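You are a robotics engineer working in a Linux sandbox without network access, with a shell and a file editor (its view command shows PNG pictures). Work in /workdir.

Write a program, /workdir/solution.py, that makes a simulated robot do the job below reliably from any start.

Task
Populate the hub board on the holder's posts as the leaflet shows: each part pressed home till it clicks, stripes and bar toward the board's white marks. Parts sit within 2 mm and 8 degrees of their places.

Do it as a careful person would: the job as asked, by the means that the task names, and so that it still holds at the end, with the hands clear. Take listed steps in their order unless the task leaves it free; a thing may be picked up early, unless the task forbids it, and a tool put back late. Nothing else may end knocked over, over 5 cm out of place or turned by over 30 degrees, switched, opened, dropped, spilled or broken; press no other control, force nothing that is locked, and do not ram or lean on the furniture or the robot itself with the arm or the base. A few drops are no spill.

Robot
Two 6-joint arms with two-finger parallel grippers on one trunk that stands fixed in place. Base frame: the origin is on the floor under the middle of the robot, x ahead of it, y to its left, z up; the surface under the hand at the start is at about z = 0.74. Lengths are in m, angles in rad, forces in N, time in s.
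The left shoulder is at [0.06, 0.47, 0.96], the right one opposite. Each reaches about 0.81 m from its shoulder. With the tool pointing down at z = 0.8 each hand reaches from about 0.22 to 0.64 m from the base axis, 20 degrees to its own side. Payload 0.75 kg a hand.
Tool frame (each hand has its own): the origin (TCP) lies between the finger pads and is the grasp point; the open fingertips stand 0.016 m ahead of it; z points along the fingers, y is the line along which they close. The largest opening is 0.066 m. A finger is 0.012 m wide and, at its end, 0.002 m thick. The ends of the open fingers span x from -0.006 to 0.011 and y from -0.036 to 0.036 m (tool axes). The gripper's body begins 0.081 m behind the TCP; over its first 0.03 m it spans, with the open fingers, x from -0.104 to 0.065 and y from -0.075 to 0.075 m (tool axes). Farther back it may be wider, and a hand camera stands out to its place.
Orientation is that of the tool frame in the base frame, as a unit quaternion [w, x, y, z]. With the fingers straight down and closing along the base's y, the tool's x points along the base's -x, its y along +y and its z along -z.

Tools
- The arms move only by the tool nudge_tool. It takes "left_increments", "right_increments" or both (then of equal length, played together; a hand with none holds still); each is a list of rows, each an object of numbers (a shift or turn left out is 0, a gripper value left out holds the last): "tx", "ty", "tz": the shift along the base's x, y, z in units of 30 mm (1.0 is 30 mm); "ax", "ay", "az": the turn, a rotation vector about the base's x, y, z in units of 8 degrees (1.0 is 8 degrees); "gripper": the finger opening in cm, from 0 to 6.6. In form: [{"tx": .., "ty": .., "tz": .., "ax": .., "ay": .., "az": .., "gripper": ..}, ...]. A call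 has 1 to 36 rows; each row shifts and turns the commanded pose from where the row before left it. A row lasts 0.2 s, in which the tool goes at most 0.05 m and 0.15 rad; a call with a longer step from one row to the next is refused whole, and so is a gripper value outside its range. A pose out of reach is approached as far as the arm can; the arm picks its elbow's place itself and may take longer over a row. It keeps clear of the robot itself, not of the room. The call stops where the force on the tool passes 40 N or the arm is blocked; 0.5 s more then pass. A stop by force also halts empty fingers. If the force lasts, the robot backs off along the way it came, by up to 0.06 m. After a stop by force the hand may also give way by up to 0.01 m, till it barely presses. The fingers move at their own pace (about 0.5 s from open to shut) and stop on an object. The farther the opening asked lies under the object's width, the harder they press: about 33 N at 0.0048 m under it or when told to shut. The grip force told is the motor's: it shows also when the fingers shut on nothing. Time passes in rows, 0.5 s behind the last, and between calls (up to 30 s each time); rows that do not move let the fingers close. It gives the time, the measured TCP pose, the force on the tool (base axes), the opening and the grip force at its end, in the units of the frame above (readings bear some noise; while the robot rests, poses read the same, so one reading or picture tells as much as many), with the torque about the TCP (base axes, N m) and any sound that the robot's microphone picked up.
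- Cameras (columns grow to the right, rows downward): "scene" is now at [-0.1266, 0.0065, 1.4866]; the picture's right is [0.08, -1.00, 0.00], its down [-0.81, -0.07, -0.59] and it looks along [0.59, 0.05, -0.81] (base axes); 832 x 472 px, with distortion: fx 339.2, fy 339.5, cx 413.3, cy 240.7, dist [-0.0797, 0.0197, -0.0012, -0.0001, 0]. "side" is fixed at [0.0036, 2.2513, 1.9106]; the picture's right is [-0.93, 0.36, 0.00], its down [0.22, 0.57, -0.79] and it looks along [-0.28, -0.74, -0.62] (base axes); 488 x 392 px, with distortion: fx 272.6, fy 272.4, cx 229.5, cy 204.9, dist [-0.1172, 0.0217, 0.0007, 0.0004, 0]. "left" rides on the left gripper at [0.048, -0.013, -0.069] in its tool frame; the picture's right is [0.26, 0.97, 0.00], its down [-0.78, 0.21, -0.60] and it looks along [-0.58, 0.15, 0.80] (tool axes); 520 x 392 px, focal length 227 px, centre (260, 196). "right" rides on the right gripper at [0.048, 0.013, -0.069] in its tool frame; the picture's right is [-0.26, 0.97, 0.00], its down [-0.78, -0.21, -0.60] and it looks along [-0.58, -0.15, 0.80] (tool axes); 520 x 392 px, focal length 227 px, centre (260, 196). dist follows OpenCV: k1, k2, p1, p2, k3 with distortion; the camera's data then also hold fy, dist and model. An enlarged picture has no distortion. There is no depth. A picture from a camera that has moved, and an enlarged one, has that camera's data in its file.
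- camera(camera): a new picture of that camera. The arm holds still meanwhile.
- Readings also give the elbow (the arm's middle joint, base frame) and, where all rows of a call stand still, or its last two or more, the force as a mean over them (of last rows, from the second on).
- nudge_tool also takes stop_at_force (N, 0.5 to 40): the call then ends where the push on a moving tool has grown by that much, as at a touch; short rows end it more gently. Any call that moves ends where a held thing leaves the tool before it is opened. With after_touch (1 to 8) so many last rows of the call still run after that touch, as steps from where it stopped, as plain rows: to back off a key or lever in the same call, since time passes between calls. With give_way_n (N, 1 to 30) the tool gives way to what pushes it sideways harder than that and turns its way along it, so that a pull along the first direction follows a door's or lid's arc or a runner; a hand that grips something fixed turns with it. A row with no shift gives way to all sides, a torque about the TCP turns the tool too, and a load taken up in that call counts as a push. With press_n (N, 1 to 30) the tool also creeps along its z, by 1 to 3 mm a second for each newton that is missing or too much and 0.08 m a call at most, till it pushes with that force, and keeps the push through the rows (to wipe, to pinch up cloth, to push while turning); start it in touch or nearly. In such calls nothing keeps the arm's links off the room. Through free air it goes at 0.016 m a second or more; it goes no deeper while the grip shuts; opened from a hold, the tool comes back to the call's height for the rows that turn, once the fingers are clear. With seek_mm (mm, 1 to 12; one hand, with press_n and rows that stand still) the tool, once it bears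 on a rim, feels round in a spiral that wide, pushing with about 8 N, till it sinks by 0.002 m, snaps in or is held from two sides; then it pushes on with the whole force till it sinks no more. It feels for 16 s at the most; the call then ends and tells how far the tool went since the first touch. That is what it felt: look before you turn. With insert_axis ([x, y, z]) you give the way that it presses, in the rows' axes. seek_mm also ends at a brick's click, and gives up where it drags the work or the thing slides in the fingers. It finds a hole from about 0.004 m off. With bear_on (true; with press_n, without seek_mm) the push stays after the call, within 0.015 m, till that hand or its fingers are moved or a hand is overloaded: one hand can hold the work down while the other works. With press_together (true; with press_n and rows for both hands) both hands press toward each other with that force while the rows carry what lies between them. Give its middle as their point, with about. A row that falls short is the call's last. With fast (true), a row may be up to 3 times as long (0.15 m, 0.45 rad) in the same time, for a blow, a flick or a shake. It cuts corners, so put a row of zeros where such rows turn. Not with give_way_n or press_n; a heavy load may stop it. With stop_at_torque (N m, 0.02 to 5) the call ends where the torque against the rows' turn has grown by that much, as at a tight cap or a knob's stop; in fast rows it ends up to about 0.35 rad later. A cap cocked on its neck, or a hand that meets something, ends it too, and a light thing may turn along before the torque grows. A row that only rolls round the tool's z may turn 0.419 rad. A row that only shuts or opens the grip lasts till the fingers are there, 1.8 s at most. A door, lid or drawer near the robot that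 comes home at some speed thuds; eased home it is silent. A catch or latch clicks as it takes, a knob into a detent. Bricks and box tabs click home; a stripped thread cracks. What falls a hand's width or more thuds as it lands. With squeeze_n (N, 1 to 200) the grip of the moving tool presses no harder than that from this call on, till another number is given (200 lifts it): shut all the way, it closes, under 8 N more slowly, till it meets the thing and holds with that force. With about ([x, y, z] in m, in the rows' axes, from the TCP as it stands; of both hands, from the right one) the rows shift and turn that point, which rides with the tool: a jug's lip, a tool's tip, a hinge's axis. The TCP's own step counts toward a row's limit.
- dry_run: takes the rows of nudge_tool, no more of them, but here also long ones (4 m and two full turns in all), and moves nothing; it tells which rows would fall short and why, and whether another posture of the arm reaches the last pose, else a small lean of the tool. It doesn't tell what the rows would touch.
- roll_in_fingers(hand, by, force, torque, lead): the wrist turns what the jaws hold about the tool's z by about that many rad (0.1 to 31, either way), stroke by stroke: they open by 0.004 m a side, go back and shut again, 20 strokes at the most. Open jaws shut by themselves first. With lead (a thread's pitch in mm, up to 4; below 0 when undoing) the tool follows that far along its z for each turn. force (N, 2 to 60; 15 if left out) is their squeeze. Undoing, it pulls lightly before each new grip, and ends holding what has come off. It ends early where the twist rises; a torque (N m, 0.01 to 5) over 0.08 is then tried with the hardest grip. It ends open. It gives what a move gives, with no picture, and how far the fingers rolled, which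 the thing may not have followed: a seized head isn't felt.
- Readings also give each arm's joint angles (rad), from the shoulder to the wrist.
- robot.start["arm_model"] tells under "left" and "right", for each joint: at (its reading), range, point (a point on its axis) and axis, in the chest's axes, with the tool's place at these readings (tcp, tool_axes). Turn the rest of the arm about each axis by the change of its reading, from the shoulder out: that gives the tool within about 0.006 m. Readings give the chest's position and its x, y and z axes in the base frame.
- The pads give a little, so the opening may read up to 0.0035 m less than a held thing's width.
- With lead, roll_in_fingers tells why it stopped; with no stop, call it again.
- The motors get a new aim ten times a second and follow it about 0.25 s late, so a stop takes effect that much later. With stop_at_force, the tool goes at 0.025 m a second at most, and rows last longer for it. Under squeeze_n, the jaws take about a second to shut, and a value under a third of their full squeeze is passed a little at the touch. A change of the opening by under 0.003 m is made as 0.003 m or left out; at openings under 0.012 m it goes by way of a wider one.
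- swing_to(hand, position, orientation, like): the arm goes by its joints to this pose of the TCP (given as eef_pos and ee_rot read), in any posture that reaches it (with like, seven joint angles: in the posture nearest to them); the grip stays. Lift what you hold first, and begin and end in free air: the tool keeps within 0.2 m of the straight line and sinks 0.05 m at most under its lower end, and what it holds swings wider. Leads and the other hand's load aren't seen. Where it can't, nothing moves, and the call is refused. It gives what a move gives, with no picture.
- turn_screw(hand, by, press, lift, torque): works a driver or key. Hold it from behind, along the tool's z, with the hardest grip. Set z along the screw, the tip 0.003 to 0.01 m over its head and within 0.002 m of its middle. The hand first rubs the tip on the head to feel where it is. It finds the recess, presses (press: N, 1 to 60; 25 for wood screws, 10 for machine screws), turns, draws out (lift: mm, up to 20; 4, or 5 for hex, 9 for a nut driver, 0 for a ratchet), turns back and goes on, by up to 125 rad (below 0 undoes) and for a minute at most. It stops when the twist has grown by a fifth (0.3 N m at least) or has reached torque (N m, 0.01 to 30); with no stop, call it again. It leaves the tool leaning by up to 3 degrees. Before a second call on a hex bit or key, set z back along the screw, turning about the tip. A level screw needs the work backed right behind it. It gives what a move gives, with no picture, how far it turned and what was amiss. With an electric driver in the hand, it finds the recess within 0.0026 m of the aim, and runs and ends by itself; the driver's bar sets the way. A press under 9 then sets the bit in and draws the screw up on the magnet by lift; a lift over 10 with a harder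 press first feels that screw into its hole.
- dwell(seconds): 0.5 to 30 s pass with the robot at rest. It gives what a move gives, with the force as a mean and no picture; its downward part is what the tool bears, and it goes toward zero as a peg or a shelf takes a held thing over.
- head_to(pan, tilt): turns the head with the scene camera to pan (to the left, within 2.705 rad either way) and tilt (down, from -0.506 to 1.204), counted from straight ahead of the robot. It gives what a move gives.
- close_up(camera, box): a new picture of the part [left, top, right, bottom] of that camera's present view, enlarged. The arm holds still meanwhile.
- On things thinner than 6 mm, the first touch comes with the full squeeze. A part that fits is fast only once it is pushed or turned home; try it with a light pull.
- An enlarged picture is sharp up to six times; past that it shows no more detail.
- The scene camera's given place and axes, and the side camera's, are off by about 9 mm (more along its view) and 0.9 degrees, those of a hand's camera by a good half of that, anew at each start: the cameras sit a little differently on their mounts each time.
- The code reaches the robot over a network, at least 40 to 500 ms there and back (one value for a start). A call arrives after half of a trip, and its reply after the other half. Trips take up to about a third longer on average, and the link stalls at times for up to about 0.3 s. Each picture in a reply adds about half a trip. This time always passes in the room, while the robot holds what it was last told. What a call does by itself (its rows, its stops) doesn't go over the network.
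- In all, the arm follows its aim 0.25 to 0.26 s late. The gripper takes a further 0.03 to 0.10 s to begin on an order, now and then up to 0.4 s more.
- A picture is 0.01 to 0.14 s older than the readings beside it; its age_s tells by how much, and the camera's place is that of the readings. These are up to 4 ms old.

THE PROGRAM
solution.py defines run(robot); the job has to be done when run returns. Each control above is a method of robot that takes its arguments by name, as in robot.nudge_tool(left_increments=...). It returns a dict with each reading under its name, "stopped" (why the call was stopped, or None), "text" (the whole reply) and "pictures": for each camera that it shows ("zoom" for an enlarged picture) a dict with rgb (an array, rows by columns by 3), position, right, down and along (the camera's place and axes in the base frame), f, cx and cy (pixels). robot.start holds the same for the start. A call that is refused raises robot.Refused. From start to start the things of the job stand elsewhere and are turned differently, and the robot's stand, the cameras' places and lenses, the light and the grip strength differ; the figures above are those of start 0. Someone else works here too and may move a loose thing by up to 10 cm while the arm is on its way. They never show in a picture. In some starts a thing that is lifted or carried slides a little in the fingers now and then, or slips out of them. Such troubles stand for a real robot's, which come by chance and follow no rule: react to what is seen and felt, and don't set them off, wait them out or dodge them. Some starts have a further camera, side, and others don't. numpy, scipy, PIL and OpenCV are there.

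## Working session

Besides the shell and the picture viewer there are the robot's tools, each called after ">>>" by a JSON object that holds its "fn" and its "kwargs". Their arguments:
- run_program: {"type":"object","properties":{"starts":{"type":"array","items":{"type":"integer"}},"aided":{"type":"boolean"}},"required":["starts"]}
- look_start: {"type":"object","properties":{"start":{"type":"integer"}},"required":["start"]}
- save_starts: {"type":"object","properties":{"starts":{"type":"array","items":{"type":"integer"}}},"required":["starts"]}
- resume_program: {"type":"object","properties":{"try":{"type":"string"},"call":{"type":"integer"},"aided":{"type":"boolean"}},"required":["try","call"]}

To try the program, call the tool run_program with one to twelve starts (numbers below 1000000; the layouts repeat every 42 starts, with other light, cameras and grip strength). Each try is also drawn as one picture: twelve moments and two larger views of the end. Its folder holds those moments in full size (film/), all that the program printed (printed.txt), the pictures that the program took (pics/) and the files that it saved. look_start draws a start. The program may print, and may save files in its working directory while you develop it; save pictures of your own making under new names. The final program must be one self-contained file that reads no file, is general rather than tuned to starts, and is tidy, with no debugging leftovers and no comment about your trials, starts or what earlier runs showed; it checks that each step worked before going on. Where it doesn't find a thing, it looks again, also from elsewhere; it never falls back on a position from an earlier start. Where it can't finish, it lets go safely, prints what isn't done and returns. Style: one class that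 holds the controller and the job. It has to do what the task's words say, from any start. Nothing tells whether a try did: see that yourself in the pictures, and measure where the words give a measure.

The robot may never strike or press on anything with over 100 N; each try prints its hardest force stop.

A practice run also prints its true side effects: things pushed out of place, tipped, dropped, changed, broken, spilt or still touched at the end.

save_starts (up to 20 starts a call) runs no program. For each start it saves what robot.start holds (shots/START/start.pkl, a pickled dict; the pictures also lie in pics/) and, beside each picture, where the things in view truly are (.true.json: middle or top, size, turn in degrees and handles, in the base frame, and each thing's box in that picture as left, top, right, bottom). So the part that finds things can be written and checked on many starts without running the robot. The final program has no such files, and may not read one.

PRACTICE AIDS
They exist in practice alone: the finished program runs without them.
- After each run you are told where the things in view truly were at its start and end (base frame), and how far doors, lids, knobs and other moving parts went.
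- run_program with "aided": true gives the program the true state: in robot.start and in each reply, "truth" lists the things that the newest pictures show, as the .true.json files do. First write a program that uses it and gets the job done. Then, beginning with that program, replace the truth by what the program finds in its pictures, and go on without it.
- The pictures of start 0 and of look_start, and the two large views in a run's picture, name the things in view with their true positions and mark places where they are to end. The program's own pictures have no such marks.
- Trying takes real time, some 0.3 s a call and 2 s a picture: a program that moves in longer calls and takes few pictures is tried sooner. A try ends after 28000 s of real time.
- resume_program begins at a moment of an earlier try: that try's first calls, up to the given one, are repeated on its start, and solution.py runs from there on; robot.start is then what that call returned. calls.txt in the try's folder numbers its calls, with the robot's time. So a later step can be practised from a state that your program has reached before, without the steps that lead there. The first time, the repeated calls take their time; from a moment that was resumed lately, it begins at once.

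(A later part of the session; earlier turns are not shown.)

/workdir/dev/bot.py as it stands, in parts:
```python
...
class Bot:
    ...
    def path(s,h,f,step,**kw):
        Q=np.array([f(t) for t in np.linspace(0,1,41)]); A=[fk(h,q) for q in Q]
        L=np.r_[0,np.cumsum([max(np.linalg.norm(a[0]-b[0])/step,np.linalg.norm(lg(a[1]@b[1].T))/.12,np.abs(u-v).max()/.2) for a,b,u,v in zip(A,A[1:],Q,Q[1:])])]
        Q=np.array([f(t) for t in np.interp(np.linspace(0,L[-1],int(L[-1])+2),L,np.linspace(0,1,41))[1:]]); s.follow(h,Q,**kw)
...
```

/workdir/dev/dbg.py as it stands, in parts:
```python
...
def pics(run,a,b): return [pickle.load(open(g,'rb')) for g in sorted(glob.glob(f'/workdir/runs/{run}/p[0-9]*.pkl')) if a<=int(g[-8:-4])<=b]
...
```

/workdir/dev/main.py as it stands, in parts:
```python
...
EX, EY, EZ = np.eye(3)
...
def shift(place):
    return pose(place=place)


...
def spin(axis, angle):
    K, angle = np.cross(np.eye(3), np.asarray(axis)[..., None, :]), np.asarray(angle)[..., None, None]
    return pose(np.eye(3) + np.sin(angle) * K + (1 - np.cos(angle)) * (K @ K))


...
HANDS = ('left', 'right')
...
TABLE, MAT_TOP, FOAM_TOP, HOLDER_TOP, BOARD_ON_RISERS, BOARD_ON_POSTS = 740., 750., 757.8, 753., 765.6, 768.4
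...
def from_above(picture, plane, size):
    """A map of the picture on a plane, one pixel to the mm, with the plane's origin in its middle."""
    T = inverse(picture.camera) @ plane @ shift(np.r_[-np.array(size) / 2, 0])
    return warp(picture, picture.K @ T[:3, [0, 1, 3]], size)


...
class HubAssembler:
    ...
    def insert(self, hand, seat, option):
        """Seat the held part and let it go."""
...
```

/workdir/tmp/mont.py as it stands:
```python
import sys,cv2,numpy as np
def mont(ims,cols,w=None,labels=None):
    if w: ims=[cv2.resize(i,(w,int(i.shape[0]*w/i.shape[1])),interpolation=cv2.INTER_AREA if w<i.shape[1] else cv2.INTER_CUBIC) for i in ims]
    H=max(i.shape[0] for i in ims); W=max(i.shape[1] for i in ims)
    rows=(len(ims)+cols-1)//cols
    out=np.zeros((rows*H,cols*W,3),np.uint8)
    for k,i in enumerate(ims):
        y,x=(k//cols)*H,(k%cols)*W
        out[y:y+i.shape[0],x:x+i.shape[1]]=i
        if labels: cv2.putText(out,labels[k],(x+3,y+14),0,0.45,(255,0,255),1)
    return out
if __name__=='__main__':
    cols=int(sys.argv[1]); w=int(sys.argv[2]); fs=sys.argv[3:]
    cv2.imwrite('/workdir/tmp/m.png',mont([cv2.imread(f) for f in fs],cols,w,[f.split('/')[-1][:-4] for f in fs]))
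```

View /workdir/tmp/m.png

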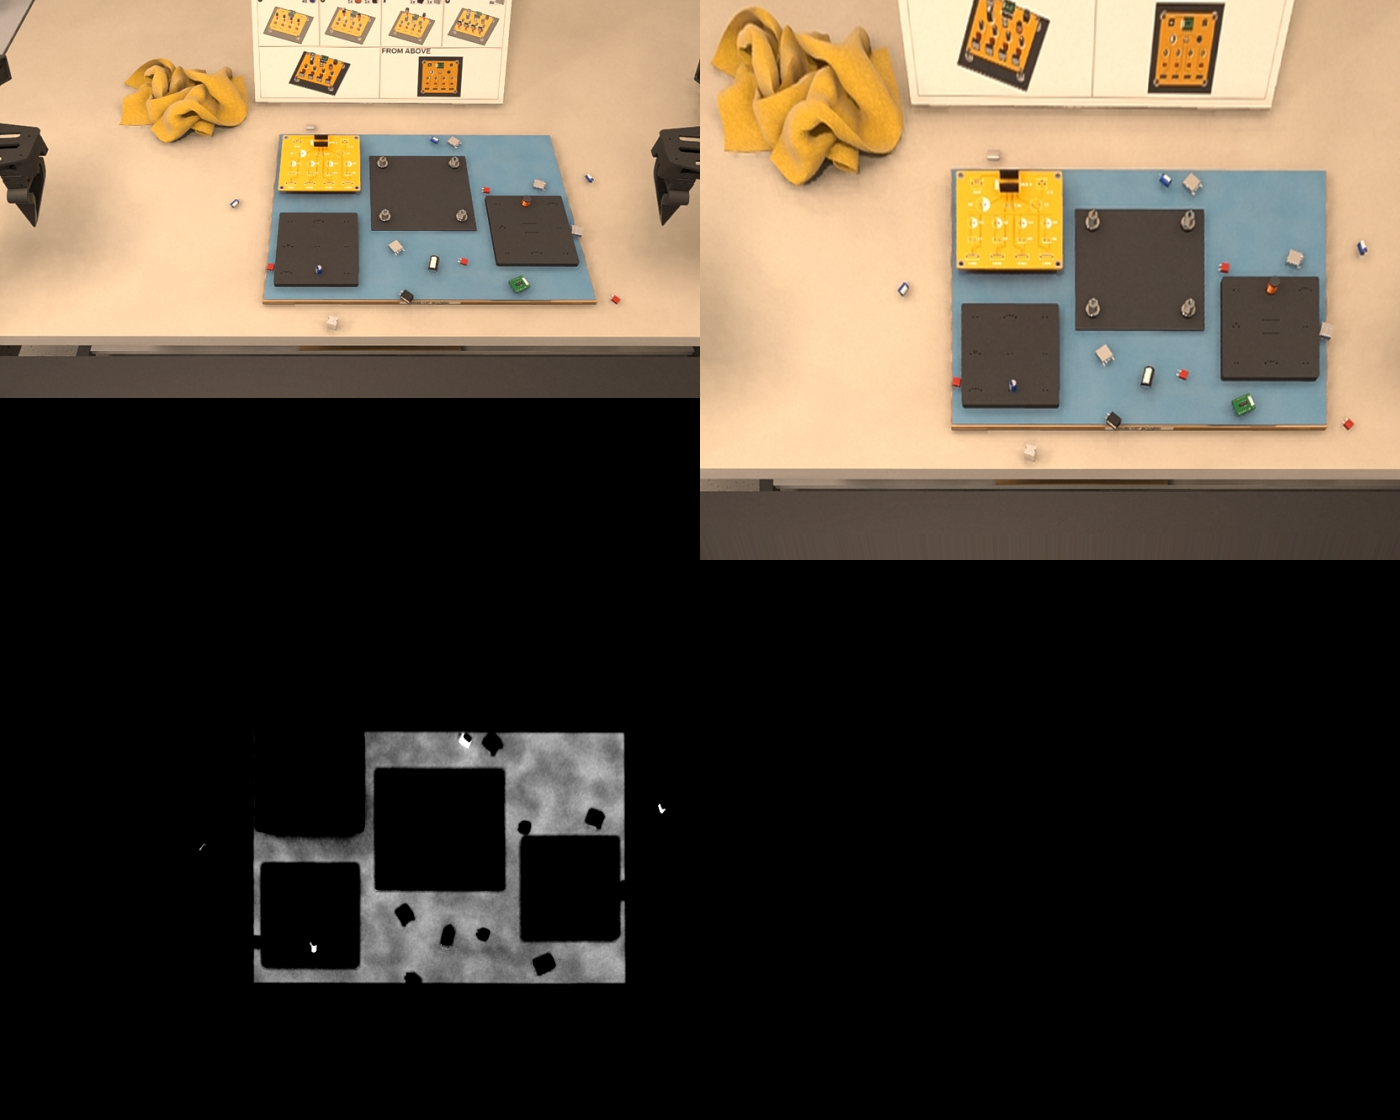

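```bash
cd /workdir; cat > tmp/b4.py <<'EOF'
import sys; sys.path.insert(0,'dev')
from dbg import *
def lg(c): return '%4.0f %+.2f %+.2f'%(c[1],np.log(c[0]/c[1]),np.log(c[2]/c[1]))
for d in sorted(glob.glob('runs/04[24678]_*')):
    run=d[5:]; P=pics(run,0,75)
    p=[p for p in P if p.hand=='scene'][1]; table=shift([450, 0, MAT_TOP]) @ spin(EZ, -np.pi / 2)
    im,inside=from_above(p,table,(800,640)); tb=np.median(im[200:450][inside[200:450]>0],0)
    x=(im[...,2]-im[...,0])/(im.sum(2)+30); mat=np.median(im[(x>np.quantile(x[inside>0],.93))&(inside>0)],0)
    dark=im[200:450].reshape(-1,3); dark=np.median(dark[dark.sum(1)<np.quantile(dark.sum(1),.1)],0)
    out='%-13s table %s | mat %s x%.2f | foam %s'%(run,lg(tb),lg(mat),(mat[2]-mat[0])/(mat.sum()+30),lg(dark))
    for h in HANDS:
        C=np.array([np.median(p.rgb[120:270,180:340].reshape(-1,3),0) for p in P if p.hand==h and p.point is not None and abs(p.point[2]-FOAM_TOP)<1]); C=C[C[:,1]<120] if len(C) else C
        if len(C): out+=' | %s %s ±%.2f'%(h[0],lg(np.median(C,0)),np.std(np.log(C[:,0]/C[:,2])))
    print(out)
EOF
python3 tmp/b4.py
```

```text
042_start45   table  169 -0.05 +0.03 | mat  161 -0.34 +0.19 x0.16 | foam   66 +0.00 +0.02 | l   66 +0.03 +0.00 ±0.01 | r   62 +0.02 +0.02 ±0.01
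042_start49   table  136 +0.08 -0.03 | mat  120 -0.34 +0.18 x0.15 | foam   49 +0.02 -0.00 | l   66 -0.04 +0.03 ±0.00 | r   72 -0.06 +0.04 ±0.00
042_start51   table  152 +0.06 +0.06 | mat  141 -0.32 +0.20 x0.16 | foam   59 +0.03 +0.03 | l   70 +0.03 +0.04 ±0.01 | r   66 +0.00 +0.03 ±0.01
042_start63   table  156 +0.08 -0.01 | mat  135 -0.34 +0.22 x0.17 | foam   56 +0.02 +0.05 | l   57 -0.02 +0.05 ±0.01 | r   54 -0.01 +0.05 ±0.01
042_start66   table  165 -0.17 +0.08 | mat  160 -0.38 +0.18 x0.17 | foam   69 -0.04 +0.01 | l   64 -0.03 +0.00 ±0.01 | r   66 -0.02 +0.02 ±0.01
042_start70   table  145 +0.04 +0.03 | mat  134 -0.37 +0.21 x0.17 | foam   55 -0.01 +0.03 | l   56 -0.02 +0.00 ±0.01 | r   48 +0.00 +0.02 ±0.00
042_start73   table  134 +0.05 +0.01 | mat  127 -0.35 +0.17 x0.15 | foam   51 +0.01 -0.01 | l   55 -0.04 +0.02 ±0.01 | r   66 -0.06 +0.03 ±0.00
042_start76   table  139 -0.07 +0.10 | mat  135 -0.39 +0.24 x0.19 | foam   55 -0.03 +0.08 | l   57 -0.04 +0.06 ±0.00 | r   70 +0.01 +0.02 ±0.01
044_start52   table  154 -0.07 -0.00 | mat  146 -0.33 +0.14 x0.14 | foam   60 +0.02 -0.05 | l   52 +0.06 -0.05 ±0.01 | r   60 +0.08 -0.07 ±0.01
044_start53   table  157 -0.02 +0.07 | mat  149 -0.34 +0.20 x0.16 | foam   62 +0.01 +0.03 | l   62 +0.06 +0.00 ±0.01 | r   58 +0.01 +0.03 ±0.01
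044_start55   table  146 +0.11 +0.03 | mat  137 -0.30 +0.17 x0.14 | foam   58 +0.06 -0.01 | l   64 -0.02 +0.02 ±0.01 | r   65 +0.00 -0.02 ±0.01
044_start60   table  161 +0.06 +0.05 | mat  153 -0.32 +0.19 x0.15 | foam   65 +0.03 +0.01 | l   70 +0.03 +0.02 ±0.01 | r   68 +0.01 +0.03 ±0.00
044_start75   table  144 -0.01 +0.04 | mat  134 -0.40 +0.20 x0.18 | foam   55 -0.05 +0.02 | l   66 -0.10 +0.04 ±0.01 | r   60 -0.02 -0.02 ±0.00
044_start84   table  129 +0.04 +0.06 | mat  115 -0.39 +0.24 x0.19 | foam   46 -0.03 +0.06 | l   57 -0.05 +0.03 ±0.01 | r   60 -0.02 +0.02 ±0.01
046_start127  table  156 +0.01 -0.01 | mat  147 -0.34 +0.17 x0.15 | foam   61 +0.01 -0.01 | l   62 +0.02 +0.02 ±0.01 | r   64 +0.02 -0.02 ±0.01
046_start130  table  161 +0.06 -0.03 | mat  149 -0.34 +0.15 x0.15 | foam   62 +0.01 -0.03 | l   63 +0.02 -0.07 ±0.01 | r   64 -0.05 +0.02 ±0.01
046_start131  table  156 -0.05 +0.05 | mat  149 -0.33 +0.21 x0.16 | foam   61 +0.02 +0.04 | l   57 +0.07 -0.02 ±0.01 | r   70 +0.01 +0.03 ±0.01
046_start134  table  156 +0.01 +0.06 | mat  147 -0.39 +0.22 x0.18 | foam   61 -0.03 +0.06 | l   54 +0.01 +0.04 ±0.01 | r   63 -0.03 +0.05 ±0.01
046_start137  table  177 -0.01 -0.00 | mat  169 -0.33 +0.14 x0.14 | foam   72 +0.01 -0.05 | l   70 -0.01 -0.03 ±0.01 | r   60 +0.02 -0.05 ±0.01
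046_start146  table  169 +0.01 +0.07 | mat  160 -0.36 +0.21 x0.17 | foam   68 -0.02 +0.04 | l   85 -0.02 +0.07 ±0.00 | r   58 +0.00 +0.02 ±0.01
046_start150  table  158 +0.06 -0.00 | mat  148 -0.33 +0.14 x0.14 | foam   62 +0.03 -0.04 | l   58 +0.03 +0.00 ±0.01 | r   64 +0.05 -0.06 ±0.00
046_start151  table  145 +0.06 +0.02 | mat  139 -0.32 +0.14 x0.14 | foam   57 +0.05 -0.04 | l   60 -0.03 +0.00 ±0.01 | r   64 +0.03 -0.02 ±0.01
046_start153  table  145 +0.04 +0.08 | mat  138 -0.33 +0.21 x0.16 | foam   57 +0.03 +0.04 | l   64 -0.02 +0.07 ±0.01 | r   59 -0.02 +0.07 ±0.01
046_start158  table  172 +0.07 +0.03 | mat  154 -0.33 +0.22 x0.17 | foam   65 +0.02 +0.05 | l   71 -0.01 +0.05 ±0.01 | r   72 +0.00 +0.04 ±0.00
046_start162  table  158 +0.04 -0.01 | mat  137 -0.37 +0.21 x0.17 | foam   56 -0.01 +0.03 | l   71 -0.06 +0.04 ±0.01 | r   60 -0.02 +0.03 ±0.00
046_start167  table  169 +0.07 +0.05 | mat  154 -0.34 +0.20 x0.16 | foam   65 +0.01 +0.03 | l   69 +0.01 +0.01 ±0.00 | r   67 +0.01 +0.01 ±0.01
047_start170  table  152 +0.10 -0.06 | mat  143 -0.28 +0.12 x0.12 | foam   58 +0.08 -0.06 | l   62 +0.00 +0.02 ±0.01 | r   61 +0.08 -0.03 ±0.01
047_start174  table  162 -0.08 +0.02 | mat  155 -0.36 +0.19 x0.16 | foam   63 -0.01 +0.01 | l   60 -0.02 +0.00 ±0.00 | r   68 -0.01 +0.00 ±0.01
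047_start180  table  167 -0.12 +0.05 | mat  161 -0.33 +0.18 x0.16 | foam   68 +0.01 +0.01 | l   68 -0.01 +0.03 ±0.01 | r   76 +0.00 +0.03 ±0.01
047_start182  table  160 +0.04 +0.04 | mat  149 -0.35 +0.20 x0.17 | foam   62 -0.01 +0.03 | l   69 +0.06 +0.00 ±0.00 | r   70 +0.01 +0.01 ±0.01
047_start183  table  163 +0.05 +0.00 | mat  155 -0.32 +0.15 x0.14 | foam   65 +0.02 -0.03 | l   66 +0.00 +0.03 ±0.01 | r   68 -0.01 +0.04 ±0.01
047_start187  table  146 +0.01 +0.02 | mat  131 -0.41 +0.22 x0.18 | foam   54 -0.06 +0.04 | l   58 -0.04 +0.00 ±0.01 | r   65 +0.02 -0.02 ±0.00
047_start190  table  153 +0.02 +0.01 | mat  147 -0.36 +0.15 x0.15 | foam   62 -0.00 -0.03 | l   63 +0.12 -0.10 ±0.01 | r   64 +0.02 -0.02 ±0.01
047_start191  table  171 +0.03 +0.03 | mat  163 -0.34 +0.19 x0.16 | foam   68 -0.00 +0.02 | l   66 +0.00 +0.03 ±0.00 | r   67 -0.05 +0.06 ±0.01
047_start194  table  148 -0.29 +0.06 | mat  142 -0.35 +0.19 x0.16 | foam   58 +0.00 +0.01 | l   60 +0.03 -0.02 ±0.01 | r   66 +0.03 -0.02 ±0.01
047_start197  table  152 -0.05 +0.05 | mat  146 -0.35 +0.23 x0.17 | foam   59 +0.00 +0.06 | l   54 +0.02 +0.02 ±0.00 | r   51 +0.01 +0.02 ±0.01
047_start198  table  163 -0.25 +0.04 | mat  157 -0.36 +0.18 x0.16 | foam   65 -0.02 +0.01 | l   72 +0.07 -0.06 ±0.00 | r   61 -0.03 +0.02 ±0.01
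047_start203  table  168 +0.06 -0.02 | mat  161 -0.30 +0.14 x0.13 | foam   67 +0.04 -0.04 | l   88 +0.01 +0.01 ±0.01 | r   84 -0.01 +0.02 ±0.01
048_start15   table  157 +0.10 -0.07 | mat  135 -0.30 +0.18 x0.14 | foam   55 +0.07 -0.01 | l   62 +0.01 +0.02 ±0.01 | r   58 +0.00 +0.02 ±0.01
048_start22   table  150 +0.04 +0.04 | mat  142 -0.35 +0.18 x0.16 | foam   59 -0.00 +0.00 | l   69 +0.04 +0.00 ±0.01 | r   62 +0.03 +0.02 ±0.01
048_start26   table  136 -0.13 +0.02 | mat  130 -0.31 +0.14 x0.13 | foam   54 +0.06 -0.06 | l   56 +0.04 -0.04 ±0.01 | r   60 +0.03 -0.02 ±0.00
048_start28   table  152 -0.01 +0.06 | mat  147 -0.31 +0.19 x0.15 | foam   61 +0.04 +0.02 | l   68 -0.01 +0.03 ±0.01 | r   66 +0.02 +0.02 ±0.01
048_start34   table  157 -0.12 +0.10 | mat  152 -0.36 +0.25 x0.18 | foam   62 -0.01 +0.08 | l   85 -0.04 +0.06 ±0.00 | r   64 +0.01 +0.05 ±0.01
048_start41   table  175 +0.19 -0.14 | mat  157 -0.20 +0.06 x0.08 | foam   66 +0.16 -0.14
```

```bash
cd /workdir; ls runs/048_start41/pics | head -8; cat > tmp/b5.py <<'EOF'
import sys; sys.path.insert(0,'dev')
from dbg import *
def tint(rgb,lo,hi):
    c=cv2.blur(rgb.astype(np.float32),(5,5)).reshape(-1,3); l=c.sum(1); c=c[(l>np.quantile(l,lo))&(l<np.quantile(l,hi))]
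    return np.median(c/c.mean(1,keepdims=True),0)
def lg(c): return np.log([c[0]/c[1],c[2]/c[1]])
E={}
for d in sorted(glob.glob('runs/04[24678]_*')):
    run=d[5:]; P=pics(run,0,75)
    p=[p for p in P if p.hand=='scene'][1]; table=shift([450, 0, MAT_TOP]) @ spin(EZ, -np.pi / 2)
    im,inside=from_above(p,table,(800,640))
    dark=im[200:450].reshape(-1,3); ref={'scene':np.median(dark[dark.sum(1)<np.quantile(dark.sum(1),.1)],0)}
    for h in HANDS:
        C=np.array([np.median(p.rgb[120:270,180:340].reshape(-1,3),0) for p in P if p.hand==h and p.point is not None and abs(p.point[2]-FOAM_TOP)<1]); C=C[C[:,1]<120] if len(C) else C
        if len(C): ref[h]=np.median(C,0)
    for h in ref:
        im=cv2.imread(d+'/pics/000_%s.png'%h)[...,::-1]
        for k in((0,.1),(.02,.15),(.05,.2)): E.setdefault((h,k),[]).append(np.r_[lg(tint(im,*k))-lg(ref[h]),lg(ref[h])])
for k,v in E.items():
    v=np.array(v); print(k,'mean',v.mean(0)[:2].round(3),'sd',v.std(0).round(3),'max',np.abs(v).max(0))
EOF
python3 tmp/b5.py
```

```text
000_left.json
000_left.png
000_right.json
000_right.png
000_scene.json
000_scene.png
000_side.json
000_side.png
('scene', (0, 0.1)) mean [ 0.01 -0.04] sd [0.   0.   0.04 0.04] max [0.02 0.05 0.16 0.14]
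('scene', (0.02, 0.15)) mean [ 0.01 -0.03] sd [0.   0.   0.04 0.04] max [0.02 0.04 0.16 0.14]
('scene', (0.05, 0.2)) mean [ 0.01 -0.02] sd [0.   0.01 0.04 0.04] max [0.01 0.04 0.16 0.14]
('left', (0, 0.1)) mean [ 0.02 -0.06] sd [0.01 0.01 0.04 0.04] max [0.06 0.1  0.12 0.1 ]
('left', (0.02, 0.15)) mean [ 0.02 -0.06] sd [0.01 0.01 0.04 0.04] max [0.06 0.09 0.12 0.1 ]
('left', (0.05, 0.2)) mean [ 0.02 -0.06] sd [0.01 0.01 0.04 0.04] max [0.05 0.09 0.12 0.1 ]
('right', (0, 0.1)) mean [ 0.02 -0.06] sd [0.01 0.01 0.03 0.03] max [0.04 0.09 0.08 0.07]
('right', (0.02, 0.15)) mean [ 0.02 -0.06] sd [0.01 0.01 0.03 0.03] max [0.04 0.09 0.08 0.07]
('right', (0.05, 0.2)) mean [ 0.02 -0.06] sd [0.01 0.01 0.03 0.03] max [0.04 0.09 0.08 0.07]
```

```bash
cd /workdir && ls && wc -l src/* && cat build.sh && cat dev/stuck.py && cat tmp/b5.py
```

```text
build.sh
dev
pics
runs
shots
solution.py
src
start0
tmp
   295 src/a_geom.py
   269 src/b_kit.py
   403 src/c_vision.py
   190 src/d_plan.py
   496 src/e_job.py
   269 src/f_find.py
   569 src/g_parts.py
  2491 total
#!/bin/sh
cd /workdir; cat src/*.py > dev/main.py
import sys; sys.path.insert(0,'/workdir/dev')
from wrap import *
NAMES={'small capacitor':'small_cap','upright usb socket':'usb','box fuse':'fuse','square usb socket':'host','choke coil':'coil'}
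class S(Dev):
    def truth(s,hand,point):
        p=s.picture(hand,point,60); T=p.truth['things'] if isinstance(p.truth,dict) else p.truth
        t=min(T,key=lambda t:norm(1e3*np.array(t['centre'])-point)); o=[t for t in T if t is not T][-1]
        return '%s %s y%s t%s'%(t['name'][:7],(1e3*np.array(t['centre'])).round(),t['yaw'],t['tilt'])
    def prepare(s):
        s.persist(4,s.calibrate); p=s.overview(); T=p.truth['things'] if isinstance(p.truth,dict) else p.truth
        T=list(T)+[dict(name='small capacitor',centre=[.328,.042,.764],tilt=6)]*bool(s.plates['mat'][1,3]<-80)
        t=[t for t in T if t['name'] in NAMES and t['tilt']<30 and .7605<t['centre'][2]<.766][-1]
        part,_=s.examine(1e3*np.array(t['centre']),[NAMES[t['name']]]); s.loose.append(part); s.map_room()
        plan=s.plan_lift(part); hand,pick=plan.hand,plan.pick
        up = unit(EZ - pick.tool[:3, 1] * pick.tool[2, 1])
        s.travel(hand, s.solve(hand, shift(35 * up) @ pick.tool), pick.width + 18)
        point = middle_of(part.kind, part.pose)
        fit = track(part_model(part.kind), part.pose, [view_of(s.picture(hand, point, 50), point, 25, .05)], 5, doubt([.03, .03, .06], [2.5, 2.5, .15]))
        T = shift(middle_of(part.kind, fit.pose) - point) @ about(spin(EZ, twist(fit.pose @ inverse(part.pose))[2]), point) @ pick.tool
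        T[2, 3] = pick.tool[2, 3]
        s.close_on(hand,T,pick.width,pick.travel,-12*up)
        s.arms[hand].part=Record(kind=part.kind,hold=inverse(s.tool(hand))@fit.pose,known=None,pins_seen=False)
        s.log('gripped',part.kind,hand,'w',pick.width,'tilt %.0f'%np.degrees(np.arccos(-T[2,2])),s.truth(hand,point)); s.checkpoint('grip')
    def wriggle(s,mode,force=12,swings=(0,0,.1,.2,.3,.4,.5,.5)):
        hand=s.carrier(); arm=s.arms[hand]; start=s.tool(hand); foot=(start@arm.part.hold)[:3,3]
        axis={'twist':EZ,'rock':unit(np.cross(start[:3,1],EZ))}[mode]
        for swing in swings:
            T=s.tool(hand); foot=(T@arm.part.hold)[:3,3]
            give=jacobian(hand,arm.q+arm.calibration[:6],arm.part.hold[:3,3])[2]/STIFFNESS
            T=pose(start[:3,:3],ORIGIN); T=shift(foot-(T@arm.part.hold)[:3,3])@T
            a=swing*np.sin(np.linspace(0,2*np.pi,17))
            q=s.solve(hand,about(spin(axis,a),foot)@T)+force*give
            try: s.follow(hand,[[arm.q,q[0]],q] if swing else [[arm.q,q[0]]],6.,learning=0)
            except RuntimeError as e: s.log('ERR',e)
            d=apply(s.tool(hand),TIP)-apply(start,TIP)
            s.log(mode,swing,'moved',d.round(1),'F',arm.force.round(),'gap %.1f'%arm.gap,s.truth(hand,foot+5*EZ))
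            if d[2]>16 or arm.gap<1.5: break
def run(robot):
    s=S(robot)
    try: s.prepare(); s.wriggle('twist')
    except Exception: s.log(traceback.format_exc())
    print(''.join(l for l in open('log.txt') if any(k in l for k in('grip','twist','rock','ERR','TEXT','Error'))))
import sys; sys.path.insert(0,'dev')
from dbg import *
def tint(rgb,lo,hi):
    c=cv2.blur(rgb.astype(np.float32),(5,5)).reshape(-1,3); l=c.sum(1); c=c[(l>np.quantile(l,lo))&(l<np.quantile(l,hi))]
    return np.median(c/c.mean(1,keepdims=True),0)
def lg(c): return np.log([c[0]/c[1],c[2]/c[1]])
E={}
for d in sorted(glob.glob('runs/04[24678]_*')):
    run=d[5:]; P=pics(run,0,75)
    p=[p for p in P if p.hand=='scene'][1]; table=shift([450, 0, MAT_TOP]) @ spin(EZ, -np.pi / 2)
    im,inside=from_above(p,table,(800,640))
    dark=im[200:450].reshape(-1,3); ref={'scene':np.median(dark[dark.sum(1)<np.quantile(dark.sum(1),.1)],0)}
    for h in HANDS:
        C=np.array([np.median(p.rgb[120:270,180:340].reshape(-1,3),0) for p in P if p.hand==h and p.point is not None and abs(p.point[2]-FOAM_TOP)<1]); C=C[C[:,1]<120] if len(C) else C
        if len(C): ref[h]=np.median(C,0)
    for h in ref:
        im=cv2.imread(d+'/pics/000_%s.png'%h)[...,::-1]
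        for k in((0,.1),(.02,.15),(.05,.2)): E.setdefault((h,k),[]).append(np.r_[lg(tint(im,*k))-lg(ref[h]),lg(ref[h])])
for k,v in E.items():
    v=np.array(v); print(k,'mean',v.mean(0)[:2].round(3),'sd',v.std(0).round(3),'max',np.abs(v).max(0))
```

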